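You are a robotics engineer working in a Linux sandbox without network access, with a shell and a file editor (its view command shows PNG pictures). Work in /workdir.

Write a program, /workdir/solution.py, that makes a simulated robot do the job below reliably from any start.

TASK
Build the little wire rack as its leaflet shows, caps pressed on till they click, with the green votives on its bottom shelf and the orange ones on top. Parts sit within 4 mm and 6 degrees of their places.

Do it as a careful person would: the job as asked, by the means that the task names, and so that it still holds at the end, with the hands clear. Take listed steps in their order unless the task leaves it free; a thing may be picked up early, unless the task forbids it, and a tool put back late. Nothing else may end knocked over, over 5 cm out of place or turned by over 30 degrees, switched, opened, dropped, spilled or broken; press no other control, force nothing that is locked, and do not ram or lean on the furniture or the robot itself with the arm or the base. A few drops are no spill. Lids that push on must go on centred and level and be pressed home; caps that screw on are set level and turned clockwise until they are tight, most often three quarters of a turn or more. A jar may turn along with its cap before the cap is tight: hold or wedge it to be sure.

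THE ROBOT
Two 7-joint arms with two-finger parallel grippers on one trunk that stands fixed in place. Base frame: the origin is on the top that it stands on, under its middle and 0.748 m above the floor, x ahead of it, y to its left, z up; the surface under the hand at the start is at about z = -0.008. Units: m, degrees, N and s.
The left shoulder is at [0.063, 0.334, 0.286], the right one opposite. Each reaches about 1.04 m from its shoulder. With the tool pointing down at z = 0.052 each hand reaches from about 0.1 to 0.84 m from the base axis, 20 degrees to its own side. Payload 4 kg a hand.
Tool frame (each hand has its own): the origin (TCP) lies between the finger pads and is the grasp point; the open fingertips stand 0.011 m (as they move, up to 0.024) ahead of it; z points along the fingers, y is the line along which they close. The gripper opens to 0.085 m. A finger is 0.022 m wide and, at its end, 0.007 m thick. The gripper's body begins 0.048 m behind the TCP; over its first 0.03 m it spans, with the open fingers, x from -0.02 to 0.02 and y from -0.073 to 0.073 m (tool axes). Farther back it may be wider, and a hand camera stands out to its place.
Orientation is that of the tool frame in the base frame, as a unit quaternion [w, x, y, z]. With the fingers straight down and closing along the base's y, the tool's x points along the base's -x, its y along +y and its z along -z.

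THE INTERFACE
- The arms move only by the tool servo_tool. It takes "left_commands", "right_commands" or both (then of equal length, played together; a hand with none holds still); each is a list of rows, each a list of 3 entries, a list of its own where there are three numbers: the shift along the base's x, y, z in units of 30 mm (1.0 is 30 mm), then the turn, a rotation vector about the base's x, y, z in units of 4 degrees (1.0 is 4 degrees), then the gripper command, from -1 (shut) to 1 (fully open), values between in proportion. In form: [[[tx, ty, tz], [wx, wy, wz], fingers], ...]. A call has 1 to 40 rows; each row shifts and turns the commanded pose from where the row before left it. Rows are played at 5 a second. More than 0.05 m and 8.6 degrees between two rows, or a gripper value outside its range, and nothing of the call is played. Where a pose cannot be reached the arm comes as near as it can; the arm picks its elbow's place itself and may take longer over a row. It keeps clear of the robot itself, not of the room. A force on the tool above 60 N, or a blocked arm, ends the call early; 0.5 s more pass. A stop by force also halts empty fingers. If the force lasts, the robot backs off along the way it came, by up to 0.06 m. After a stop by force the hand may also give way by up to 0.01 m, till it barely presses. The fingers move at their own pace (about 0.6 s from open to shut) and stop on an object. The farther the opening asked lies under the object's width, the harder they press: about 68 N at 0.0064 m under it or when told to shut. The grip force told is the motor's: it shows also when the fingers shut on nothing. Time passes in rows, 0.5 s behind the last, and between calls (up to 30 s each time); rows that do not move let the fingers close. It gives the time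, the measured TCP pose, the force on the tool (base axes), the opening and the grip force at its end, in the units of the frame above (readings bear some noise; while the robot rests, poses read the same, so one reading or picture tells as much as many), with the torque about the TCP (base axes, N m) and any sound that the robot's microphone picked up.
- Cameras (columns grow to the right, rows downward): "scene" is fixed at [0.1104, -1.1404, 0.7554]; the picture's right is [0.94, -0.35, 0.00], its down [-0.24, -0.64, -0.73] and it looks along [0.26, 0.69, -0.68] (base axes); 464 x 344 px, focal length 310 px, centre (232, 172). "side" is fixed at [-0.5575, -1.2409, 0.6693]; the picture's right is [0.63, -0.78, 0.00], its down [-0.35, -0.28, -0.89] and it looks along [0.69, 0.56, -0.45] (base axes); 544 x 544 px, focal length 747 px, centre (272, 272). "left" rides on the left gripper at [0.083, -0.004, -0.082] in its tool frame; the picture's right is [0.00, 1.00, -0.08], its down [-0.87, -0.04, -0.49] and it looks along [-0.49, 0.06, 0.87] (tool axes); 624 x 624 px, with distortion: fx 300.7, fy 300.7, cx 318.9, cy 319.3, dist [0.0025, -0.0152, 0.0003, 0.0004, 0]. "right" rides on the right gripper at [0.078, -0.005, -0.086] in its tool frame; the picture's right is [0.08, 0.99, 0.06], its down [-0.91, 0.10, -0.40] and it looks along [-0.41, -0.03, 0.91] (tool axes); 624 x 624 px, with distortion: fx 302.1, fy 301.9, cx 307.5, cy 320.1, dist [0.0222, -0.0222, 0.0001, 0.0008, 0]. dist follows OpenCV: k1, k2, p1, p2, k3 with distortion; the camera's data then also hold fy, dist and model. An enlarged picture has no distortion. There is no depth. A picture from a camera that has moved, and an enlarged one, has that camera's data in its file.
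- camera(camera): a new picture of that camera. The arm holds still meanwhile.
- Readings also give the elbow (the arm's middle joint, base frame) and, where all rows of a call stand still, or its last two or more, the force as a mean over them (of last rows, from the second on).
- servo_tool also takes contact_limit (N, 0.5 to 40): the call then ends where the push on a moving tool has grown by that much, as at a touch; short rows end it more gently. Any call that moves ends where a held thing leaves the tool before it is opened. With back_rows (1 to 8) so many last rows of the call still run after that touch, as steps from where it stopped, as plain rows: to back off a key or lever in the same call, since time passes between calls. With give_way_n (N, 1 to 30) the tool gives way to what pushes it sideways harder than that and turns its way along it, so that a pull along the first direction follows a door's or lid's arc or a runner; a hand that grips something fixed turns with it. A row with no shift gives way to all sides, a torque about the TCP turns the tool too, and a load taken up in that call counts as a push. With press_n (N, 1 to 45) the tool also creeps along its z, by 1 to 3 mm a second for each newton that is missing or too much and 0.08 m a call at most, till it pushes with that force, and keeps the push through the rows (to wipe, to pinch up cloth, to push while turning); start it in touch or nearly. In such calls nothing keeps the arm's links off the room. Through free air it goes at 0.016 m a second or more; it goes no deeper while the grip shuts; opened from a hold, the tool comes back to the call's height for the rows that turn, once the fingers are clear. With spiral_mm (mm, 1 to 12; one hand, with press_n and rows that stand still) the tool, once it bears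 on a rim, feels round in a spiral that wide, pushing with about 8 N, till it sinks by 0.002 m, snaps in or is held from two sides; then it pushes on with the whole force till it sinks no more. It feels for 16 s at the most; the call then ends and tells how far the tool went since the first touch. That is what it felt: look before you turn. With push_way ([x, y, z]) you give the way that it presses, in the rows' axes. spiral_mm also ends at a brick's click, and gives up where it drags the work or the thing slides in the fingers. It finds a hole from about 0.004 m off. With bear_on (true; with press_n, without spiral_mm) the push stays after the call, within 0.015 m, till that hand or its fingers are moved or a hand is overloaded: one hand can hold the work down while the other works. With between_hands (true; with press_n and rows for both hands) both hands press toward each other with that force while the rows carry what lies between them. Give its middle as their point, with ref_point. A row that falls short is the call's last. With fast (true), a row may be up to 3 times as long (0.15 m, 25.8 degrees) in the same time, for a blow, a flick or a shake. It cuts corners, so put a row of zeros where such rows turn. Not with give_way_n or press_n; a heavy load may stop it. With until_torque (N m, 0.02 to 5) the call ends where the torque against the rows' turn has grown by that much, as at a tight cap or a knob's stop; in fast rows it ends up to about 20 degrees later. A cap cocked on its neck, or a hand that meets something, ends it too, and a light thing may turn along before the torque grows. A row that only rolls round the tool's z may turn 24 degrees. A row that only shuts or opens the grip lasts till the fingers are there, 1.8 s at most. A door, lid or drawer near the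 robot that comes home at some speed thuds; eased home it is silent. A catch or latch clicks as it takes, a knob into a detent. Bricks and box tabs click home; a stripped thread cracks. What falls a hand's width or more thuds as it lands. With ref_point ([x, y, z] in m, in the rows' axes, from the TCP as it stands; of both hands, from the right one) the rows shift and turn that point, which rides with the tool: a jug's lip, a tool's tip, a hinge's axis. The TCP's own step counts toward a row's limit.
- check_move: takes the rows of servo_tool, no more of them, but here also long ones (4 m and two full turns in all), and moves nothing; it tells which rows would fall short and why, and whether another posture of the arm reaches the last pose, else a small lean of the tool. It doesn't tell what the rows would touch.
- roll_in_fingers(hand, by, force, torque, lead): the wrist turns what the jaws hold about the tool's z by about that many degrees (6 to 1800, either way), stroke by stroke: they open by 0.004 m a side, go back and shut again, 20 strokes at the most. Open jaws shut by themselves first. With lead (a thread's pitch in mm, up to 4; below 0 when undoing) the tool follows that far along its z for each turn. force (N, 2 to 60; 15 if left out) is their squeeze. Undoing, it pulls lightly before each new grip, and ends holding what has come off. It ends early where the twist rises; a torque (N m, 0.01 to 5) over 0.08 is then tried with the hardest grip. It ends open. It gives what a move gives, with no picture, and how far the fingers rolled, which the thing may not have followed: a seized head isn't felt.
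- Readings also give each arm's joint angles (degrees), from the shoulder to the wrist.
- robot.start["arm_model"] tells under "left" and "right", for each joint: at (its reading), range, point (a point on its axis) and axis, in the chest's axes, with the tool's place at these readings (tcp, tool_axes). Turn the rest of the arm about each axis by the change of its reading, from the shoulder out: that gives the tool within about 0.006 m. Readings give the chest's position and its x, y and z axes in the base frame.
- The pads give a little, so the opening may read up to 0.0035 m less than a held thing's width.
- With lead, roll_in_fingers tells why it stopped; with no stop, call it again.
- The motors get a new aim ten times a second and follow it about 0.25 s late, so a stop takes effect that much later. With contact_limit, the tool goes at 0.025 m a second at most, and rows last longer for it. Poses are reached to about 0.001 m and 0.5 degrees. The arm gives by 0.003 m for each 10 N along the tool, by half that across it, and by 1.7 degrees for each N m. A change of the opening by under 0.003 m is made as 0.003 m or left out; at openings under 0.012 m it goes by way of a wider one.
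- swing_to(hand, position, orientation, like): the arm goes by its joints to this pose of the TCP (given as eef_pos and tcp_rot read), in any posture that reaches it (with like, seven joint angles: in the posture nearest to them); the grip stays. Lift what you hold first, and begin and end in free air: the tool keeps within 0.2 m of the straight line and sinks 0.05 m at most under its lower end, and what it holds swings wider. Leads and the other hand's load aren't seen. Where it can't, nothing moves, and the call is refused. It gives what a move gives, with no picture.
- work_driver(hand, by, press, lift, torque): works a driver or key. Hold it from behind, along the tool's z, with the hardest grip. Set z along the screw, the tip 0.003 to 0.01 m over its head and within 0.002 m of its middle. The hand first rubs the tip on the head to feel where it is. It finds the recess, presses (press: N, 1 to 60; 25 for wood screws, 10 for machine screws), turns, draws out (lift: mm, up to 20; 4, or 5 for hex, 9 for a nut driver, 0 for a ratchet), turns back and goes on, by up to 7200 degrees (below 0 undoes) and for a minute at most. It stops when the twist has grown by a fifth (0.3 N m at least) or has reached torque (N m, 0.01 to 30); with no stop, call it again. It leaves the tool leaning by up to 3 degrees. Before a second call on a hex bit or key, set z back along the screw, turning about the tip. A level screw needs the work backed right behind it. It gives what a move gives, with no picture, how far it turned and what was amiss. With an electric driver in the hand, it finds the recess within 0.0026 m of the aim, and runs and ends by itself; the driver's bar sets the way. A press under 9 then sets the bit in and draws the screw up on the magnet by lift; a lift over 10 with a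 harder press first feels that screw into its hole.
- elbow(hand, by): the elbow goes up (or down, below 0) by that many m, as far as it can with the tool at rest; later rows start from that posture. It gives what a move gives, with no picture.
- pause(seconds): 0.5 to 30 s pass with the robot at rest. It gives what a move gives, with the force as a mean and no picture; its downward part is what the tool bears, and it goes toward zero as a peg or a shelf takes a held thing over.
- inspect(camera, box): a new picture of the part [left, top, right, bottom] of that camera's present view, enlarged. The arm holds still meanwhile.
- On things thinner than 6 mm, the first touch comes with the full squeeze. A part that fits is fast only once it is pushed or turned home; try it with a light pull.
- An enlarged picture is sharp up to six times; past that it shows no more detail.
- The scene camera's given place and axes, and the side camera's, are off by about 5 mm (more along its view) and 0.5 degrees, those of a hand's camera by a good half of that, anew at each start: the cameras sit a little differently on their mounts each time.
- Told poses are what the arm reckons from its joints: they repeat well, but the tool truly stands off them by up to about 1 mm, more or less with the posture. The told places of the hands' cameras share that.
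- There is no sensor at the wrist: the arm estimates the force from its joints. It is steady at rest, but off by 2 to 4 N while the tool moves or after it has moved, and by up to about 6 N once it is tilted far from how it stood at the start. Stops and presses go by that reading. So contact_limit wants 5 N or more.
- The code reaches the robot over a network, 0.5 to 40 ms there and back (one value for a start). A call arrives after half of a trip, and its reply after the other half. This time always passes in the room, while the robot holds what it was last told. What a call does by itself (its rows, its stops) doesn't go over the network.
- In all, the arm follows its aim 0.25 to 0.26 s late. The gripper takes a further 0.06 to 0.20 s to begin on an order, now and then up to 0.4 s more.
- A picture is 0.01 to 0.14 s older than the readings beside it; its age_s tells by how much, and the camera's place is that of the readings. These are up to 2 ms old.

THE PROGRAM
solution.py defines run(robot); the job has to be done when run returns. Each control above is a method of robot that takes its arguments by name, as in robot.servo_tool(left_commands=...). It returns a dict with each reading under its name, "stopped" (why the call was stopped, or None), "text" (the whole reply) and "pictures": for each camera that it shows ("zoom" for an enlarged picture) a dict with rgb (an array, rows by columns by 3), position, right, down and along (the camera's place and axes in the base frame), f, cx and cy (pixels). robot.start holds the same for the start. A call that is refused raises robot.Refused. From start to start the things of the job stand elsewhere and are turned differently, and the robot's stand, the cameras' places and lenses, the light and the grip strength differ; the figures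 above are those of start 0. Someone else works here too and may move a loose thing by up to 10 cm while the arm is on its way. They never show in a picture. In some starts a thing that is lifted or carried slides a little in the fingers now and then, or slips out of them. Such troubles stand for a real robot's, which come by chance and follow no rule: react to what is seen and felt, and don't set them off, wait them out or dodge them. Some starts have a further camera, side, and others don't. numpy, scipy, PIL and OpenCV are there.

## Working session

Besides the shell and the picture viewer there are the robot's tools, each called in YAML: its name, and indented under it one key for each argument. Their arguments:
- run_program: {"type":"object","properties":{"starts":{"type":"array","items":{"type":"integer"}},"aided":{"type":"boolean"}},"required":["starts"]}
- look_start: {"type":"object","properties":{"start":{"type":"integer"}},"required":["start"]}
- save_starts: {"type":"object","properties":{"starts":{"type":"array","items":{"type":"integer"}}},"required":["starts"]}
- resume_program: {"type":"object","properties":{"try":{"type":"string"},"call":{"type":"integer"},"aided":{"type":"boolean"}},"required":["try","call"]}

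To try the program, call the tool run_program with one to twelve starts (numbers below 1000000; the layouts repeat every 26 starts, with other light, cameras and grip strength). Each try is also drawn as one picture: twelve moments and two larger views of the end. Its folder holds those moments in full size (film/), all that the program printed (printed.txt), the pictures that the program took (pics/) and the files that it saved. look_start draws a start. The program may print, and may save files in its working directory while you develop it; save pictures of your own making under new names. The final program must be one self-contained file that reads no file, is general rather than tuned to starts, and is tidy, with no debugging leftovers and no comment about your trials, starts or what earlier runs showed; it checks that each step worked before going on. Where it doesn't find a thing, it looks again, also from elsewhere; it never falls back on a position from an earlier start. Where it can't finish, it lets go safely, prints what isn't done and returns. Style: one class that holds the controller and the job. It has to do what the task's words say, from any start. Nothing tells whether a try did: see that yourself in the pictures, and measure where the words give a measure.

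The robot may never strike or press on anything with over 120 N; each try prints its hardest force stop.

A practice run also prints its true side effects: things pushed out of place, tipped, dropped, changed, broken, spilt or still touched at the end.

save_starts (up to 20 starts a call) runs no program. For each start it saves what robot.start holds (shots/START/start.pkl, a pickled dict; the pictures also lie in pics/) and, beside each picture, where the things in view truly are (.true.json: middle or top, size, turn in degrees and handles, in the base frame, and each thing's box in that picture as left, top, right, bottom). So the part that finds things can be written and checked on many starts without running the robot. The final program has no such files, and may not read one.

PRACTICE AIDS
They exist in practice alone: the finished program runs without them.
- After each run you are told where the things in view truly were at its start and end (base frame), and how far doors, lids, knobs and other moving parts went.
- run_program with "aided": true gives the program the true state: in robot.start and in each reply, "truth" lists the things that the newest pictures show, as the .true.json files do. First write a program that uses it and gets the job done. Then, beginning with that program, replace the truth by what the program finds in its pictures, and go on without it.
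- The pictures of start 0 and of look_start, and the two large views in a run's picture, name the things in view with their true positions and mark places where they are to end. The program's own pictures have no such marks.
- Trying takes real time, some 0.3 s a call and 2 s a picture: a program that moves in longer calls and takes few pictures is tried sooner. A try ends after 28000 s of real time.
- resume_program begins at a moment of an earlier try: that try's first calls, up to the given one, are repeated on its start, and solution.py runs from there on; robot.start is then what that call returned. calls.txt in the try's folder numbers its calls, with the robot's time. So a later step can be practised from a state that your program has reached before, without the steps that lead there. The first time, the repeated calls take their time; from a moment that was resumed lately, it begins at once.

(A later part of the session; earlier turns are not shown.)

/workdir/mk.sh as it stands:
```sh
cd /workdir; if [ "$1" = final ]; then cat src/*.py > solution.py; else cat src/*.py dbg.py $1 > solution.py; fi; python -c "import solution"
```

```bash
cd /workdir && sed -n 251,640p src/g_job.py
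```

```text
    def feel(self, hand):
        """Measure how the part sits in the fingers; tells whether it could be seen."""
        kind, pose = hand.load.kind, hand.tool @ hand.hold
        shots = [(view, mark) for mark in kind.held if (view := self.zoom(hand, mark.shape, pose @ frame(mark.offset), 14 * MM))]
        held = held_pose(shots, kind, hand.tool @ hand.hold, hand.tool)
        if held is not None:
            hand.hold = inverse(hand.tool) @ held
        return held is not None

    def look_from_above(self, pose, middle, hands, turn=90):
        """Bring a camera over a point of a thing, to look at it across its length; gives the camera's hand."""
        options, blocks = [], self.obstacles()
        for hand in hands:
            balls = hand_balls(hand.width)
            for half, more, tilt in itertools.product((0, 180), range(-66, 90, 22), (0, 15, -15, 30, -30)):
                yaw = yaw_of(pose) + (turn + half + more) * DEG
                tool = frame(apply(pose, middle), pointing(yaw, tilt * DEG)) @ frame((-0.03, 0, -0.15))
                cost = strain(hand, tool) + abs(tilt) / 15 + max(abs(more) - 22, 0) / 8 + 0.3 * hand.parked
                for higher in (0, 0.05, 0.1, 0.15) if cost < np.inf else ():
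                    station = raised(hand, tool, tool[2, 3] + higher)
                    if room(hand, station, balls, blocks + column_blocks(self.other(hand)), 0.03) >= 0.03:
                        options.append((cost + 20 * higher + 0.1 * abs(wrap(yaw - yaw_of(hand.tool))), hand, station))
                        break
        if not options:
            raise Setback("no camera can be brought over the work")
        _, hand, tool = min(options, key=lambda option: option[0])
        self.travel(hand, tool)
        return hand

    def set_rack(self, pose):
        for part in self.fitted:
            part.pose = pose @ part.place

    def find_rack(self, step):
        """Measure where the rack stands, at the level that the step works on."""
        covers = blocks_of(*(amended(part, pose=part.place) for part in step.done))
        marks = [mark for mark in step.marks if clearance(mark.offset[None], covers) > MM]
        marks += [Record(shape=mark.shape, offset=apply(part.place, mark.offset)) for part in step.done for mark in part.kind.marks]
        middle = np.mean([mark.offset for mark in step.marks], axis=0)
        slack = STANDING * (1, 1, 6 if len(self.fitted) == 1 else 1, 1, 1, 1)
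        for turn in 90, 55, 125:
            hand = self.look_from_above(self.rack.pose, middle, self.hands, turn)
            pose = self.measure(hand, marks, self.rack.pose, 10 * MM, slack, needed=3)
            if pose is not None:
                self.set_rack(pose)
                return
            around = self.rack.pose[:3, 3]
            deck = max(part.place[2, 3] + part.kind.rings[0] for part in self.fitted if "shelf" in part.kind.name)
            kind = amended(self.rack.kind, waiting=marks, rings=(deck, self.rack.kind.rings[1]))
            for found in spot(self.scan(around), kind, area_around(around), self.table, self.loose)[:1]:
                if found.match > 0.35:
                    yaw = yaw_of(self.rack.pose)
                    self.set_rack(upright(found.pose[:3, 3], yaw + wrap(yaw_of(found.pose) - yaw, np.pi)))
        raise Setback("the rack is not to be found")

    # ------------------------------------------------------------ planning

    def choose(self, parts, place, coming=(), gone=()):
        """The part, the hand, the grip and the part's turns that make the move to the place easiest."""
        kind, best = parts[0].kind, Record(cost=np.inf, part=parts[0])
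        for hand in sorted(self.hands, key=lambda hand: hand.parked):
            others = [*column_blocks(self.other(hand)), *coming]
            sites = [Record(pose=part.pose, blocks=self.obstacles(part, *gone) + others) for part in parts]
            goal = Record(pose=self.rack.pose @ place, blocks=self.obstacles(*parts[:len(parts) == 1], *gone) + others)
            for grip in sorted(kind.grips, key=lambda grip: grip.cost):
                cost = grip.cost + 0.5 * hand.parked
                if not (cost < best.cost and all(handy_turns(kind, grip, site.pose) for site in (goal, sites[0]))
                        and takes(kind, grip)):
                    continue
                empty, laden = hand_balls(grip.opening), hand_balls(grip.width, kind, inverse(grip.pose))

                def stations(site):
                    tools = [(turn, site.pose @ turn @ grip.pose) for turn in handy_turns(kind, grip, site.pose)]
                    rated = [(station_cost(hand, tool, empty, laden, site.blocks, self.table), turn, posture(hand, tool)[6])
                             for turn, tool in tools]
                    return [station for station in rated if cost + station[0] < best.cost]

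                starts = [(part, start) for part, site in zip(parts, sites) for start in stations(site)]
                plans = [Record(cost=cost + start[0] + end[0] + 0.1 * abs(start[2] - end[2]), hand=hand, part=part, grip=grip,
                                spin=start[1], place=place @ end[1]) for end in starts and stations(goal) for part, start in starts]
                plans = sorted(plans, key=lambda plan: plan.cost)[:3]
                best = next((plan for plan in plans if plan.cost < best.cost and self.passable(plan, laden, gone)), best)
        return best

    def first_plan(self, parts, places):
        return next((plan for place in places if (plan := self.choose(parts, place)).cost < np.inf), None)

    def passable(self, plan, laden, gone):
        """Whether the laden arm has a way from the part to the place, past the other arm where that parks."""
        start, end = plan.part.pose @ plan.spin @ plan.grip.pose, self.rack.pose @ plan.place @ plan.grip.pose
        other = self.other(plan.hand)
        blocks = self.obstacles(plan.part, *gone) + arm_blocks(other, self.parking(other))
        return bool(route(plan.hand, shifted(start, LIFT * Z), hovering(end), laden, blocks, self.table))

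    def free_places(self):
        """A few places on the table, in the rack's frame, that lie among the kit's parts and have the most room."""
        blocks = self.obstacles() + [solid for hand in self.hands for solid in column_blocks(hand)]
        middle, rated, points = np.mean([solid.pose[:3, 3] for solid in self.holders], axis=0), [], []
        for x, y in itertools.product(np.arange(-0.36, 0.37, 0.02), repeat=2):
            point = np.array([middle[0] + x, middle[1] + y, self.table])
            if cv2.pointPolygonTest(self.ground, point[:2].tolist(), False) > 0:
                space = min(clearance(point[None] + 0.01 * Z, blocks, enough=0.08), apart(point, self.rack.pose[:3, 3]) - 0.13,
                            *(apart(point, hand.shoulder) - 0.2 for hand in self.hands))
                rated += [(space - 0.1 * np.hypot(x, y), point)] * int(space > 0.035)
        for _, point in sorted(rated, key=lambda item: -item[0]):
            points += [point] * all(apart(point, other) > 0.07 for other in points)
        return [inverse(self.rack.pose) @ frame(point) for point in points[:6]]

    # ------------------------------------------------------------ handling a part

    def locate(self, hand, part, marks, needed=1):
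        pose = self.measure(hand, marks, part.pose, 8 * MM, part.kind.slack * (1, 1, 4 if needed > 1 else 1, 1, 1, 1), needed)
        if pose is None:
            self.phantoms.append(part.pose[:3, 3])
            raise Setback(f"a {part.kind.name} is not where it should be")
        return pose

    def look_at(self, hand, part, marks, turn=90):
        self.look_from_above(part.pose, part.kind.whole.at.mean(0), [hand], turn)
        return self.locate(hand, part, marks, min(len(marks), 3))

    def approach(self, hand, part, station):
        """Bring the hand before the part, and measure from close by where that stands."""
        kind = part.kind
        if kind.waiting and len(kind.spins) == 2:
            part.pose = self.look_at(hand, part, kind.waiting)
        self.travel(hand, backed(part.pose @ station))
        if kind.waiting:
            pose = self.locate(hand, part, kind.held or kind.waiting)
            if len(kind.spins) > 2:
                part.pose = pose
            elif apart((pose @ station)[:3, 3], (part.pose @ station)[:3, 3]) > 2.5 * MM:
                raise Setback(f"a {kind.name} has moved")

    def grasp(self, hand, kind, grip, tool):
        """Slide the open fingers over the part and shut them. A grip that fails is less likely to be chosen again."""
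        hand.grip, hand.opening = grip, grip.opening
        self.move(hand, backed(tool, 0.04), step=0.008)
        self.move(hand, tool, step=0.004, contact_limit=10)
        if np.linalg.norm((hand.tool - tool)[:3, 3]) < 2.5 * MM:
            self.set_fingers(hand, grip.width - 5 * MM if kind.name == "votive" else 0.0)
            if max(grip.width - 4 * MM, MM) < hand.width < grip.width + 3 * MM:
                return
        for other in kind.grips:
            other.cost += 2 * (other.point == grip.point)
        raise Setback(f"the fingers got no hold on a {kind.name}")

    def pick(self, plan):
        hand, part, station = plan.hand, plan.part, plan.spin @ plan.grip.pose
        self.approach(hand, part, station)
        self.grasp(hand, part.kind, plan.grip, part.pose @ station)
        hand.load, hand.hold = part, inverse(hand.tool) @ part.pose @ plan.spin
        hand.hold[1, 3] = inverse(plan.grip.pose)[1, 3]
        plan.origin = inverse(self.rack.pose) @ part.pose @ plan.spin
        self.move(hand, shifted(hand.tool, LIFT * Z), step=0.006, rest=0)

    def press(self, hand, force, done):
        """Push down a little harder each time, without drifting sideways, till done() or the force is reached."""
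        start, pushed = hand.tool[:3, 3], np.zeros(3)
        while not done() and hand.force[2] < force and pushed[2] > -0.035:
            shift = 0.7 * (start - hand.tool[:3, 3]) * (1, 1, 0) - 1.5 * MM * Z
            pushed += shift
            if not self.move(hand, shifted(hand.tool, shift), rest=1):
                return
        sunk = (start - hand.tool[:3, 3]) * Z
        if pushed.any():
            self.move(hand, shifted(hand.tool, -pushed - sunk), step=3 * MM)

    def seat(self, hand, tool, step):
        """Lower the held part till it bears, feeling round if it catches; tells whether the tool got to the pose."""
        def proud():
            return (hand.tool - tool)[2, 3]

        self.move(hand, shifted(tool, (step.depth + 0.04) * Z), step=0.008)
        for gap in step.leeway + 0.008, step.leeway:
            if not self.move(hand, shifted(tool, (step.depth + gap) * Z), step=0.004, contact_limit=8):
                return False
        free, lowest = hand.force[2], tool[2, 3] - step.leeway - 3 * MM
        bears = self.touch_down(hand, lowest)
        if step.depth and proud() > 3 * MM:
            self.move(hand, rest=5, press_n=10, spiral_mm=3, push_way=[0, 0, -1])
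            bears = proud() > -3 * MM and self.touch_down(hand, lowest)
        if bears and proud() < step.depth - 3 * MM:
            self.press(hand, free + 15, lambda: proud() < 1.5 * MM)
        return bears and abs(proud() + 0.7 * MM) < step.leeway

    def sound(self, hand, step, place):
        """Measure how high a rail sits in the fingers, by standing it on the deck beside its sockets."""
        tool = self.rack.pose @ shifted(place, (5 * MM, -0.3 * place[1, 3], step.depth)) @ inverse(hand.hold)
        self.move(hand, shifted(tool, 0.035 * Z), step=0.008)
        if self.touch_down(hand, tool[2, 3] - 0.015):
            hand.hold = inverse(shifted(tool, (hand.tool - tool)[2, 3] * Z)) @ tool @ hand.hold

    def put(self, hand, step, place):
        """Bring the held part to the place and seat it. If it can't be seen in the fingers, try to either side too."""
        kind = hand.load.kind
        footprint = blocks_of(Record(kind=kind, pose=place))
        seats = [mark for mark in step.marks if clearance(mark.offset[None], footprint) < MM]
        for aside in 0, 5 * MM, -5 * MM:
            self.travel(hand, hovering(self.rack.pose @ place @ inverse(hand.hold), 0.1 if kind.name == "shelf" else 0.065))
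            seen = self.feel(hand)
            nearest = sorted(seats, key=lambda mark: apart(apply(self.rack.pose, mark.offset), apply(hand.tool, 0.08 * X)))
            for mark in nearest[:2]:
                if (pose := self.measure(hand, [mark], self.rack.pose, 6 * MM, STANDING * (1, 1, 0, 0, 0, 0))) is not None:
                    self.set_rack(pose)
                    break
            if kind.name == "rail":
                self.sound(hand, step, place)
            tool = self.rack.pose @ place @ inverse(hand.hold) @ frame((not seen) * aside * X)
            if self.seat(hand, tool, step):
                return
            self.move(hand, shifted(hand.tool, ((tool - hand.tool)[2, 3] + step.depth + 0.015) * Z), step=0.006)
        raise Setback(f"a {kind.name} would not go into its place")

    def release(self, hand):
        hand.load = None
        if hand.grip:
            opening, hand.grip = hand.grip.opening, None
            self.set_fingers(hand, max(opening, hand.width + 3 * MM))
            self.move(hand, backed(hand.tool, 0.02), backed(hand.tool), step=0.008)

    def put_back(self, plan):
        """Free the hand after a setback: what it still holds goes back to where it came from, or onto the table."""
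        hand, holder = plan.hand, amended(SET_DOWN, depth=STUD * MM * bool(plan.part.kind.rests))
        for step, place in [(holder, plan.origin), *((SET_DOWN, place) for place in self.free_places())] if hand.load else ():
            with contextlib.suppress(Setback):
                self.travel(hand, hovering(self.rack.pose @ place @ inverse(hand.hold)))
                self.seat(hand, self.rack.pose @ place @ inverse(hand.hold), step)
                break
        self.release(hand)

    def click(self, hand, cap):
        """Press a cap home with the shut fingertips."""
        axes = hand.tool[:3, :3]
        tips = (-9 * MM * np.sign(round(axes[2, 0], 1)), 0, fingertip(0))
        tool = frame(apply(cap.pose, CAP * self.scale * MM * Z) - axes @ tips, axes)
        self.set_fingers(hand, 0.0)
        for force in 46, 52:
            self.move(hand, shifted(tool, 0.012 * Z), step=0.008)
            self.move(hand, shifted(tool, 0.006 * Z))
            force += hand.force[2]
            if self.touch_down(hand, tool[2, 3] - 6 * MM):
                self.press(hand, force, lambda: self.clicked)
            self.move(hand, shifted(hand.tool, 0.01 * Z), backed(tool, 0.045), step=0.008)
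            if self.clicked:
                return
        raise Setback("a cap did not click")

    def check(self, hand, part):
        """See that the part sits in its place; in doubt, look again from elsewhere."""
        for turn in (0, 90, 45) if len(part.kind.spins) > 2 else (90, 45):
            with contextlib.suppress(Setback):
                pose = self.look_at(hand, part, part.kind.marks, turn) if turn else self.locate(hand, part, part.kind.marks)
                if sits(part.kind, pose, part.pose):
                    return
        raise Setback(f"a {part.kind.name} is off its place")

    def carry(self, plan, step=SET_DOWN):
        """Take the part to the place, and check that it sits there; tells whether it does."""
        hand, part = plan.hand, plan.part
        try:
            self.pick(plan)
            self.clicked = False
            self.put(hand, step, plan.place)
            self.release(hand)
            part.place, part.pose = plan.place, self.rack.pose @ plan.place
            if part.kind.name == "cap" and step.depth:
                if not self.clicked:
                    self.click(hand, part)
                return True
            if part.kind.waiting or step is not SET_DOWN:
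                self.check(hand, part)
                return True
        except Setback as setback:
            print(f"Setback: {setback}; looking again.")
            self.put_back(plan)
        self.find_again(part)
        return False

    def beds(self, part, places):
        """Ways to lay a fallen part on the places such that one more move can stand it up."""
        for place, yaw in itertools.product(places, (90, 270, 0, 180)):
            bed = place @ resting(part.kind, np.zeros(3), rot(yaw * DEG * Z) @ rot(90 * DEG * X))
            if self.choose([amended(part, pose=self.rack.pose @ bed)], place, gone=[part]).cost < np.inf:
                yield bed

    def righting(self, part):
        """The move that stands a fallen part on a free place or, failing that, lays it there more handily."""
        places = self.free_places()
        for lean in 0.22, 0.6:
            part.kind = amended(part.kind, lean=lean)
            if plan := self.first_plan([part], itertools.chain(places, self.beds(part, places[:2]))):
                return plan
        return None

    # ------------------------------------------------------------ the steps

    def waiting_for(self, step):
        return [part for part in self.loose if part.kind.name == step.name and part.kind.waiting
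                and (not step.colour or (part.redness > 0.2) == (step.colour == "orange"))]

    def cost_later(self, part, place, steps):
        """How hard it will be to bring the part to the place once these steps are done."""
        coming = blocks_of(*(Record(kind=self.kit[step.name], pose=self.rack.pose @ place) for step in steps for place in step.places))
        return min(self.choose([part], place, coming, [part for step in steps for part in self.waiting_for(step)]).cost, 100)

    def clear_site(self):
        """Move aside the caps and votives that the rising rack would shut in."""
        for step in self.steps[5], self.steps[7]:
            for _ in range(len(step.places) + 1):
                near = [part for part in self.waiting_for(step) if apart(part.pose[:3, 3], self.rack.pose[:3, 3]) < 0.25]
                shut_in = [part for part in near if self.cost_later(part, frame(0.24 * Z), self.steps[:5]) > 4]
                plan = shut_in and self.first_plan(shut_in, self.free_places())
                if not plan:
                    break
                self.carry(plan)

    def plan_for(self, step, place):
        """The easiest move, or None. Of the two shelves, the one goes first that the rack would hem in more."""
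        parts = self.waiting_for(step)
        if step is self.steps[2]:
            plans = filter(None, (self.first_plan([part], [place]) for part in parts))
            return min(plans, default=None,
                       key=lambda plan: plan.cost - self.cost_later(plan.part, self.steps[4].places[0], self.steps[:4]))
        on_rack = [part for part in parts if (abs((inverse(self.rack.pose) @ part.pose)[:2, 3]) < (0.135, 0.085)).all()]
        return self.first_plan(on_rack[:1] or parts, [place]) if parts else None

    def fit(self, step, place):
        """Get a part into this place of the rack. Where no move will do, take a fresh look at all the loose parts."""
        fresh_looks = 2
        for attempt in range(14):
            fallen = next((part for part in self.loose if not part.kind.waiting), None)
            if fallen and (plan := self.righting(fallen)):
                self.carry(plan)
                continue
            if attempt or not step.done:
                self.find_rack(step)
            if plan := self.plan_for(step, place):
                if self.carry(plan, step):
                    return plan.part
            elif fresh_looks:
                fresh_looks, self.loose = fresh_looks - 1, []
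                self.survey()
            else:
                raise Setback(f"no {step.name} is to be seen where a hand can take it")
        raise Setback(f"a {step.name} could not be fitted")

    def prepare(self):
        for hand in self.hands:
            self.move(hand, *climb(hand, hand.tool, 0.42))
        self.survey()
        if self.missing("footed shelf"):
            raise Setback("the footed shelf is not to be seen")
        self.ground = cv2.convexHull(np.float32([part.pose[:2, 3] for part in self.loose]))
        self.rack = next(part for part in self.loose if part.kind.name == "footed shelf")
        self.rack.place, self.loose, self.fitted = np.eye(4), without(self.loose, self.rack), [self.rack]
        self.clear_site()

    def assemble(self):
        for step in self.steps:
            for place in step.places[len(step.done):]:
                part = self.fit(step, place)
                self.loose = without(self.loose, part)
                self.fitted.append(part)
                step.done.append(part)

    def build(self):
        try:
            self.prepare()
            self.assemble()
            print("The rack is built and stocked.")
        except (Setback, self.robot.Refused) as trouble:
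            undone = [f"{len(step.places) - len(step.done)} x {step.colour or ''} {step.name}".replace("  ", " ")
                      for step in self.steps or make_steps(1.0) if len(step.done) < len(step.places)]
            print(f"Stopped: {trouble}. Not fitted: {', '.join(undone)}.")
        for hand in self.hands:
            with contextlib.suppress(Setback, self.robot.Refused):
                self.release(hand)
                self.park(hand)


def run(robot):
    RackBuilder(robot).build()
```

```bash
cd /workdir && cat s6.py; cat dbg.py; cat t5.py; sh mk.sh; (python s6.py $(seq 0 12) > s6a.txt 2>&1 &) ; (python s6.py $(seq 13 25) > s6b.txt 2>&1 &); sleep 560; cat s6a.txt s6b.txt
```

```text
# first-survey regression + dry run of the planner
from sv import *
import p1
cv2.setNumThreads(1)
class D(p1.Dry):
    def __init__(s,n):
        st=pickle.load(open(f'shots/{n}/start.pkl','rb'));RackBuilder.__init__(s,Record(start=st));s.V=survey(n)[0];s.out=[];s.rounds=0
        for h in s.hands: h.tool=s.lookout(h,PARKED[h.name],.34,.42);h.parked=h.side<0
    def scan(s,around=None): s.rounds+=1;return s.V
for n in map(int,sys.argv[1:]):
    d=D(n);t=time.time();T=truth(n)
    d.survey();d.survey=lambda:0;t1=time.time()
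    out=f'{n} r{d.rounds} s{d.scale:.3f} '
    for (name,c),key in zip(COUNTS.items(),['small','footed','long','short','votive','cap','rail']):
        key={'footed shelf':'footed','shelf':'small'}.get(name,key)
        P=[p for p in d.loose if p.kind.name==name]
        e=[min([apart(p.pose[:3,3],np.array(t_['centre'])) for p in P]+[1])/MM for t_ in T if key in t_['name']]
        out+=f'{name[:2]}{len(P)} {100*min([margin(p) for p in P]+[1]):.0f} e{max(e+[0]):.0f}|'
    out+=' H'+''.join('S' if b.half[0]>.03 and b.half[0]==b.half[1] else 'o' if b.rounding>.01 else '' for b in d.holders)
    try: d.prepare();d.assemble()
    except Setback as e: d.out.append(f'**{e}**')
    print(out,'%.0f+%.0fs'%(t1-t,time.time()-t1),*[o for o in d.out if 'she' in o or '*' in o or '>' in o],flush=True)


# ======== development logging (not part of the final program)
import time as _t, os as _os, pickle as _pk, traceback as _tb, resource as _rs
cv2.setNumThreads(1)
np.set_printoptions(precision=1,suppress=True,linewidth=220,floatmode='fixed')
_LOG=open('log.txt','w',buffering=1);_S=Record(n=0,calls=0,clock=0,t0=_t.time(),pics=None,depth=0)
def log(*a): print(f'{_S.calls}|{_S.clock:.0f}',*a,file=_LOG)
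def p6(T): return np.r_[T[:3,3]/MM,rotvec(T[:3,:3])/DEG]
def _wrap(name,before=None,after=None):
    f=getattr(RackBuilder,name,None)
    if f is None: return
    def g(s,*a,**k):
        if before: before(s,*a,**k)
        try: r=f(s,*a,**k)
        except Setback as e: log('!!',name,e);raise
        if after: after(s,r,*a,**k)
        return r
    setattr(RackBuilder,name,g)
class _Rob:
    def __init__(s,r): s._r=r
    def __getattr__(s,name):
        f=getattr(s._r,name)
        if name not in('servo_tool','swing_to','inspect','pause','camera','check_move'): return f
        def g(**k):
            _S.calls+=1;r=f(**k);_S.clock=r.get('clock',_S.clock)
            if 'truth' in r and r['truth']: _S.truth=r['truth']
            if name in('inspect','camera','check_move'): return r
            h=k.get('hand') or [x for x in k if 'commands' in x][0][:-9]
            ex={a:v for a,v in r.items() if not a.startswith(('left','right','chest','text','pictures','truth','clock')) and v}
            if 'as much as was asked' in str(ex.get('stopped')): ex['stopped']='touch'
            ex={a:(v.split('): ')[-1][:40] if a=='stopped' else v) for a,v in ex.items() if not a.startswith('stopped in')}
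            q=np.array(r[h+'_joint angles']).round().astype(int)
            log('   ',name[:5],h[0],np.array(r[h+'_eef_pos'])/MM,'F',np.array(r[h+'_ft_force']),'w',round(r[h+'_gripper_width']/MM,1),r[h+'_finger_force'],'q',q,'*' if ex else '',ex or '')
            return r
        return g
_sight=sight
def sight(view,mark,pose,reach,*a,**k):
    g=_sight(view,mark,pose,reach,*a,**k)
    if _S.pics is not None: _S.pics.append((view,mark,g))
    return g
def _draw(view,items,name):
    im=view.rgb[...,::-1].astype(np.float32);im=np.clip(im*(120/max(np.median(im.max(2)),40)),0,255).astype(np.uint8).copy();im[(view.hidden>0)&(np.indices(view.hidden.shape).sum(0)%8==0),0]=200
    for (sh,T),col in zip(items,[(0,255,0),(0,0,255),(255,255,0)]):
        for p in outline(sh,T,view)[1]: cv2.circle(im,tuple(np.round(p*16).astype(int).tolist()),18,col,-1,cv2.LINE_AA,4)
    _os.makedirs('o',exist_ok=True);cv2.imwrite(f'o/{name}.jpg',im)
def _mb(s,*a,**k): _S.pics=[]
def _ma(s,r,hand,marks,pose,*a,**k):
    P,_S.pics=_S.pics,None;tag=_tb.extract_stack()[-3].name;n0=_S.n+1
    for v,m,g in P:
        _S.n+=1;_draw(v,([(m.shape,g.pose)] if g else [])+([(m.shape,r@frame(m.offset))] if r is not None else []),f'{_S.n:03d}')
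    log('  M',tag,f'#{n0}','NONE' if r is None else p6(inverse(pose)@r),' '.join('-' if not g else f'{100*g.match:.0f}'+('' if r is None else f'/{np.linalg.norm(miss(g,apply(r,g.offset)))/MM:.1f}/{(apply(r,g.offset)-g.point)@unit(g.point-g.eye)/MM:.0f}') for v,m,g in P))
_wrap('measure',_mb,_ma)
def _sv(s,r,*a,**k):
    log('SURVEY',s.scale and round(s.scale,4),round(s.table/MM,1),[(p.kind.name[:2],int(100*p.match)) for p in s.loose],'MB',_rs.getrusage(0).ru_maxrss>>10,'real',int(_t.time()-_S.t0))
    log('   ',[(p.kind.name[:2],*(p.pose[:2,3]/MM).round().astype(int).tolist()) for p in s.loose])
_wrap('survey',None,_sv)
_wrap('candidates',None,lambda s,r,v,k,a:s.rack and log('CAND',k.name,s.missing(k.name),'all' if a is None else 'near',[('%d'%(100*margin(p)),*(apply(p.pose,p.kind.bulk[:,3].max()/2*Z)/MM).round().astype(int).tolist(),'up' if p.kind.waiting else int(tilt_of(p.pose)/DEG)) for p in r[:s.missing(k.name)+2]],'cpu',int(_t.process_time())))
_held_pose=held_pose
def held_pose(shots,kind,pose,tool):
    whole,pivot=kind.whole,inverse(pose)@tool;t=_t.process_time();r=_held_pose(shots,kind,pose,tool);n0=_S.n+1
    if not shots: return r
    for v,m in shots: _S.n+=1;_draw(v,[(whole,pose)]+([(whole,r)] if r is not None else []),f'{_S.n:03d}')
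    log('  M feel',f'#{n0}','NONE' if r is None else p6(inverse(pose@pivot)@r@pivot),r is not None and int(100*edge_match(whole,r,[w for v,m in shots if (w:=window_on(v,whole,r,MM))])),'%.1fs'%(_t.process_time()-t))
    return r
def _save(s,*a,**k):
    _os.makedirs('st',exist_ok=True);d={k:v for k,v in vars(s).items() if k!='robot'};L=[h.lens for h in s.hands]
    for h in s.hands: h.lens=(None,*h.lens[1:])
    _pk.dump(d,open(f'st/{_S.calls}.pkl','wb'))
    for h,l in zip(s.hands,L): h.lens=l
def _cb(s,b,*a,**k):
    _save(s);A=b.part.pose@b.spin@b.grip.pose;B=s.rack.pose@b.place@b.grip.pose
    log('PLAN',b.part.kind.name,b.hand.name,b.part.pose[:3,3]/MM,'cost %.1f tilt %.0f %.0f part %.0f %.0f'%(b.cost,180-tilt_of(A)/DEG,180-tilt_of(B)/DEG,tilt_of(b.part.pose)/DEG,tilt_of(b.place)/DEG),'' if a else 'ASIDE')
_wrap('carry',_cb,lambda s,r,*a,**k:log('CARRY',r));_wrap('find_again',_save)
_wrap('calibrate',None,lambda s,r,h:log('CAL',h.name,p6(h.mount@inverse(h.told_mount))))
_wrap('seat',None,lambda s,r,h,T,d:log('SEAT',r,(h.tool-T)[:3,3]/MM))
for _n in('pick','put','click','fly','locate'):_wrap(_n)
_wrap('find_rack',lambda s,st:log('STEP',st.name))
def print(*a,_p=print,**k):
    _p(*a,**k)
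    if 'file' not in k: log('PRINT',*a)
_CFG=eval(open('/workdir/cfg.txt').read());_START=int('0'+(_os.getcwd().split('_start')+[''])[1])
if _CFG.get('state'):
    def _init(s,robot):
        vars(s).update(_pk.load(open('/workdir/runs/%s/st/%d.pkl'%_CFG['state'],'rb')));s.robot=robot;s.note(robot.start);_S.calls=_CFG['state'][1]
        for h in s.hands: h.lens=(np.zeros((624,624,3),np.uint8),*h.lens[1:])
        s.kit=make_kit(s.scale)
        for p in s.loose+s.fitted: p.kind=s.kit[p.kind.name].fallen if hasattr(p.kind,'sparse') else s.kit[p.kind.name]
        old,s.steps=s.steps,make_steps(s.scale)
        for a,b in zip(old,s.steps): b.done=a.done
    RackBuilder.__init__=_init;RackBuilder.prepare=lambda s:exec(_CFG.get('then',''),globals(),dict(s=s))
_run=run
def run(robot):
    try: _run(_Rob(robot))
    except Exception: log(_tb.format_exc());raise
    finally: log('END real',int(_t.time()-_S.t0),'cpu',int(_t.process_time()),'MB',_rs.getrusage(0).ru_maxrss>>10)


# ---- injected drops
_R=np.random.default_rng(_START);_fly=RackBuilder.fly
_DROPS=list(_CFG['drops'].get(_START,[]))
def _dfly(s,h,goal):
    if h.load and h.load.kind.waiting and _DROPS and s.rack:
        k=next(i for i,st in enumerate(s.steps) if len(st.done)<len(st.places))
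        if (k,len(s.steps[k].done))==_DROPS[0] and h.load.kind.name==s.steps[k].name:
            _DROPS.pop(0);o=s.other(h)
            up,sw,down=route(h,h.tool,goal,hand_balls(h.width,h.load.kind,h.hold),s.obstacles(h.load)+arm_blocks(o,o.tool),s.table);u=_R.random()
            if u<.6: z=_R.uniform(h.tool[2,3],up[-1][2,3]);s.move(h,*climb(h,h.tool,z));rest=[raised(h,h.tool,z+.05)]
            else:
                s.move(h,*up);W=sweep(h,h.tool,sw[0]);i=_R.integers(len(W));s.swing(h,W[i]);rest=W[i:i+4]
            log('DROP',h.load.kind.name,h.load.pose[:3,3]/MM,round(u,2));h.load=None;h.opening=h.width+.008;s.move(h,*rest,rest=5)
            raise Setback('injected')
    return _fly(s,h,goal)
RackBuilder.fly=_dfly
0 r1 s1.030 fo1 30 e0|sh2 28 e1|lo4 12 e1|sh4 10 e1|vo4 33 e1|ca4 30 e0|ra2 37 e1| HSS 13+16s cap>:27/18/20 she:0/20/6/c0 she:0/20/6/c0
1 r1 s0.999 fo1 16 e0|sh2 24 e0|lo4 7 e1|sh4 10 e1|vo4 24 e1|ca4 19 e0|ra2 34 e1| HSS 13+19s sheL:0/20/6/c0 she:0/20/6/c0
2 r1 s0.990 fo1 22 e1|sh2 27 e1|lo4 10 e1|sh4 12 e1|vo4 26 e1|ca4 20 e0|ra2 11 e2| HSS 13+14s she:0/20/6/c0 she:0/20/6/c0
3 r1 s1.053 fo1 28 e0|sh2 33 e1|lo4 19 e1|sh4 21 e1|vo4 32 e1|ca4 34 e0|ra2 33 e1| HSS 13+14s she:0/14/6/c0 she:0/20/6/c0
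4 r1 s0.978 fo1 28 e1|sh2 27 e1|lo4 16 e1|sh4 21 e1|vo4 32 e1|ca4 34 e0|ra2 37 e1| HSoS 12+14s she:0/20/6/c0 she:0/20/6/c1
5 r1 s0.952 fo1 18 e1|sh2 27 e1|lo4 12 e1|sh4 13 e1|vo4 30 e1|ca4 27 e0|ra2 32 e1| HSS 13+17s sheL:0/20/5/c0 she:0/20/5/c0
6 r1 s1.075 fo1 26 e0|sh2 32 e1|lo4 21 e1|sh4 17 e1|vo4 31 e1|ca4 27 e0|ra2 33 e1| HSS 12+15s sheL:0/20/6/c0 sheL:0/20/6/c0
7 r1 s1.031 fo1 24 e1|sh2 25 e1|lo4 16 e1|sh4 13 e1|vo4 30 e0|ca4 32 e0|ra2 32 e1| HSS 12+15s she:0/20/6/c0 she:0/20/6/c0
8 r1 s0.935 fo1 29 e1|sh2 29 e1|lo4 14 e1|sh4 22 e1|vo4 30 e1|ca4 32 e0|ra2 17 e2| HSS 12+14s she:0/20/5/c0 she:0/20/5/c0
9 r1 s0.980 fo1 20 e0|sh2 33 e1|lo4 10 e1|sh4 10 e1|vo4 22 e1|ca4 35 e0|ra2 39 e1| HSS 14+19s sheL:0/20/6/c0 sheL:0/20/6/c0
10 r1 s1.027 fo1 21 e1|sh2 31 e1|lo4 12 e1|sh4 18 e1|vo4 34 e1|ca4 28 e0|ra2 38 e1| HSS 14+23s sheL:0/20/6/c0 she:0/14/6/c0
11 r1 s1.047 fo1 29 e0|sh2 30 e1|lo4 21 e1|sh4 20 e1|vo4 30 e1|ca4 15 e0|ra2 33 e1| HSS 12+16s she:0/20/6/c0 she:0/20/6/c1
12 r1 s0.978 fo1 22 e1|sh2 33 e1|lo4 18 e1|sh4 18 e1|vo4 29 e2|ca4 33 e0|ra2 22 e3| HSS 13+19s she:0/20/6/c0 she:0/20/6/c0
13 r1 s1.038 fo1 18 e0|sh2 28 e1|lo4 22 e1|sh4 21 e1|vo4 27 e1|ca4 24 e0|ra2 31 e0| HSS 13+19s sheL:0/12/20/c8 sheL:0/20/6/c0
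14 r1 s1.038 fo1 24 e1|sh2 26 e1|lo4 15 e1|sh4 12 e1|vo4 29 e1|ca4 30 e0|ra2 31 e1| HSS 13+16s she:0/20/6/c0 she:0/20/6/c0
15 r1 s0.952 fo1 20 e0|sh2 30 e0|lo4 15 e0|sh4 16 e1|vo4 30 e1|ca4 33 e0|ra2 17 e1| HSS 13+19s she:0/20/5/c0 she:0/20/5/c0
16 r1 s1.013 fo1 31 e1|sh2 25 e2|lo4 13 e1|sh4 11 e1|vo4 29 e1|ca4 26 e0|ra2 35 e2| HSS 12+22s cap>:27/11/17 cap>:27/18/14 she:0/20/6/c0 she:0/20/6/c0
17 r1 s1.017 fo1 22 e1|sh2 27 e1|lo4 15 e1|sh4 16 e1|vo4 27 e1|ca4 30 e0|ra2 31 e1| HSS 12+20s sheL:0/17/11/c9 sheL:0/20/6/c0
18 r1 s0.935 fo1 19 e0|sh2 28 e1|lo4 22 e1|sh4 19 e1|vo4 27 e1|ca4 27 e0|ra2 33 e1| HSS 13+19s she:0/20/5/c0 she:0/20/5/c0
19 r1 s0.939 fo1 20 e1|sh2 33 e0|lo4 16 e1|sh4 12 e1|vo4 25 e1|ca4 29 e0|ra2 36 e1| HoSS 13+19s sheL:0/20/5/c0 she:0/20/5/c0
20 r1 s0.934 fo1 20 e1|sh2 26 e1|lo4 9 e1|sh4 15 e1|vo4 27 e1|ca4 25 e0|ra2 36 e1| HSS 12+14s sheL:0/15/5/c1 sheL:0/20/5/c0
21 r1 s1.031 fo1 30 e1|sh2 30 e0|lo4 20 e1|sh4 19 e1|vo4 27 e0|ca4 32 e0|ra2 33 e1| HoSS 13+17s she:0/20/6/c0 she:0/20/6/c0
22 r1 s0.988 fo1 19 e1|sh2 26 e1|lo4 16 e1|sh4 15 e1|vo4 27 e1|ca4 29 e0|ra2 32 e0| HSS 11+15s she:0/20/6/c0 she:0/20/6/c0
23 r1 s1.000 fo1 25 e0|sh2 31 e1|lo4 16 e1|sh4 17 e1|vo4 32 e1|ca4 27 e0|ra2 16 e1| HoSS 13+18s she:0/20/6/c0 she:0/20/6/c0
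24 r1 s0.954 fo1 19 e0|sh2 26 e1|lo4 17 e1|sh4 17 e1|vo4 28 e1|ca4 29 e0|ra2 38 e1| HSS 13+22s she:0/18/5/c0 she:0/20/5/c1
25 r1 s1.009 fo1 17 e1|sh2 31 e1|lo4 15 e1|sh4 10 e1|vo4 28 e1|ca4 30 e0|ra2 33 e1| HSS 12+14s she:0/20/6/c0 she:0/20/6/c0
```

```bash
cd /workdir && rm -rf src_v4 && cp -r src src_v4 && cat sub.py && awk 'length>120{print FILENAME":"FNR":"length": "$0}' src/*.py | cut -c1-200; python -m pyflakes --version; python -m black --version; python -m pycodestyle --version
```

```text
def sub(f,a,b):
    f='/workdir/'+f;s=open(f).read();assert s.count(a)==1,(f,a,s.count(a));open(f,'w').write(s.replace(a,b))
def between(f,a,b,new):
    f='/workdir/'+f;s=open(f).read();assert s.count(a)==1,(f,a,s.count(a));i=s.index(a);j=s.index(b,i+1);open(f,'w').write(s[:i]+new+s[j:])
src/b_edges.py:60:123:     points = shape.at + across * (shape.side / np.sqrt(np.maximum((across ** 2).sum(1) - shape.side ** 2, 1e-10)))[:, None]
src/c_parts.py:67:121: FALLEN_CAP_FIGURE = CAP_FIGURE[0] + [(0, 0, 0, 5.1)], CAP_FIGURE[1] + GLEAM + [(a, b, 0) for a, b in zip(DOME, DOME[1:])]
src/c_parts.py:79:122:                   3.8 * abs(tilt) + 0.5 * bool(aside)) for aside in asides for tilt in np.arange(least_tilt, 46, 9) * DEG]
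src/c_parts.py:98:129:     return [pinch((105 * scale, aside * scale, 7), yaw * DEG, tilt, (6.2 - 11 * abs(np.sin(tilt))) / np.cos(tilt), 3 * scale, 13,
src/c_parts.py:122:122:         kit[name] = Record(name=name, marks=marks, waiting=marks, held=marks, whole=make_shape(circles, rods, scale, 1.5),
src/d_hand.py:28:127:     view = Record(rgb=rgb, pose=hand.tool @ hand.mount, f=f, centre=np.array(centre), hidden=np.zeros(rgb.shape[:2], np.uint8))
src/e_find.py:72:122:     corners = np.array([mark.offset[0] + 1j * mark.offset[1] for mark in kind.marks]) / GRAIN * np.exp(1j * yaws)[:, None]
src/e_find.py:109:124:     return 1 - ring_colour(view, frame(middle), 0, inner * MM).sum() / ring_colour(view, frame(middle), 0, outer * MM).sum()
src/e_find.py:124:122:     glass = (ring_colour(view, pose, height, (outer + inner) / 2) * ring_colour(view, pose, 0.7 * height, 0.97 * outer, 1)
src/e_find.py:125:122:              * ring_colour(view, pose, 0.9 * height, inner, -1)) / ring_colour(view, pose, 0.8 * height, 0.3 * inner) ** 3
src/e_find.py:147:126:     matches = [sorted([seen.match * agrees(seen, pose, 3 * MM) for seen in group] + fill)[-len(fill):] for group in sightings]
src/e_find.py:249:132:         return list(paired_posts([ends for view in views for ends in post_guesses(view, kind, area, height + 0.015)], kind, height))
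src/e_find.py:253:132:         cells += [(view, guesses) for view in best_views(views, ground)[:1] if (guesses := guesses_near(view, kind, ground, tilts))]
src/e_find.py:310:124:         if apart(a[0].eye, b[0].eye) > 0.08 and max(*gaps, abs(np.linalg.norm(ends[1] - ends[0]) - 2 * kind.size)) < 4 * MM:
src/e_find.py:313:131:         heel, tip = np.mean([other for score, other in pairs if score > 0.8 * match and apart(other, ends).max() < 7 * MM], axis=0)
src/e_find.py:406:126:         score = (upright_edges + upright_edges[:, None]) * (left < first) * (right > last) * (abs(right - left - 0.42) < 0.05)
src/f_arm.py:33:124:     return np.array([turn, lean, 0, bend, roll, np.arctan2(wrist[0, 2], wrist[2, 2]), np.arctan2(wrist[1, 0], wrist[1, 1])])
src/f_arm.py:115:132:     return min(clearance(np.vstack(bones), blocks, 0.052, enough), clearance(apply(tool, balls[0]), blocks + own, balls[1], enough))
src/f_arm.py:140:121:     stops += [(pose, laden) for pose in (hovering(tool), shifted(tool, LIFT * Z), *climb(hand, backed(tool), 0.3, 0.06))]
src/f_arm.py:157:126:         for detour, via in enumerate(([halfway] * int(abs(first - last)[:6].max() > 70 * DEG), [raised(hand, wide, height)])):
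src/g_job.py:19:123:                              load=None, grip=None, hold=None, parked=False) for name, side in (("right", 1), ("left", -1))]
src/g_job.py:28:126:         self.fixtures = [block(frame((0.03, 0, 0)), 0, 0.14, rounding=0.058), block(frame((-0.17, 0, 0)), 0, 1, (0.23, 0.04))]
src/g_job.py:76:122:                                  orientation=np.roll(Rotation.from_matrix(tool[:3, :3]).as_quat(), 1).tolist())["stopped"]
src/g_job.py:177:129:             self.fixtures += boards + [block(upright(board.pose[:3, 3], yaw_of(board.pose)) @ frame(0.28 * Y), -1, 1, (1.5, 0.2))
src/g_job.py:254:129:         shots = [(view, mark) for mark in kind.held if (view := self.zoom(hand, mark.shape, pose @ frame(mark.offset), 14 * MM))]
src/g_job.py:288:132:         marks += [Record(shape=mark.shape, offset=apply(part.place, mark.offset)) for part in step.done for mark in part.kind.marks]
src/g_job.py:324:124:                     rated = [(station_cost(hand, tool, empty, laden, site.blocks, self.table), turn, posture(hand, tool)[6])
src/g_job.py:329:126:                 plans = [Record(cost=cost + start[0] + end[0] + 0.1 * abs(start[2] - end[2]), hand=hand, part=part, grip=grip,
src/g_job.py:330:132:                                 spin=start[1], place=place @ end[1]) for end in starts and stations(goal) for part, start in starts]
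src/g_job.py:332:121:                 best = next((plan for plan in plans if plan.cost < best.cost and self.passable(plan, laden, gone)), best)
src/g_job.py:352:127:                 space = min(clearance(point[None] + 0.01 * Z, blocks, enough=0.08), apart(point, self.rack.pose[:3, 3]) - 0.13,
src/g_job.py:362:126:         pose = self.measure(hand, marks, part.pose, 8 * MM, part.kind.slack * (1, 1, 4 if needed > 1 else 1, 1, 1, 1), needed)
src/g_job.py:450:124:             self.travel(hand, hovering(self.rack.pose @ place @ inverse(hand.hold), 0.1 if kind.name == "shelf" else 0.065))
src/g_job.py:452:123:             nearest = sorted(seats, key=lambda mark: apart(apply(self.rack.pose, mark.offset), apply(hand.tool, 0.08 * X)))
src/g_job.py:454:123:                 if (pose := self.measure(hand, [mark], self.rack.pose, 6 * MM, STANDING * (1, 1, 0, 0, 0, 0))) is not None:
src/g_job.py:475:126:         for step, place in [(holder, plan.origin), *((SET_DOWN, place) for place in self.free_places())] if hand.load else ():
src/g_job.py:503:124:                 pose = self.look_at(hand, part, part.kind.marks, turn) if turn else self.locate(hand, part, part.kind.marks)
src/g_job.py:554:135:         coming = blocks_of(*(Record(kind=self.kit[step.name], pose=self.rack.pose @ place) for step in steps for place in step.places))
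src/g_job.py:555:125:         return min(self.choose([part], place, coming, [part for step in steps for part in self.waiting_for(step)]).cost, 100)
src/g_job.py:561:121:                 near = [part for part in self.waiting_for(step) if apart(part.pose[:3, 3], self.rack.pose[:3, 3]) < 0.25]
python3.13: No module named pyflakes
python3.13: No module named black
python3.13: No module named pycodestyle
```

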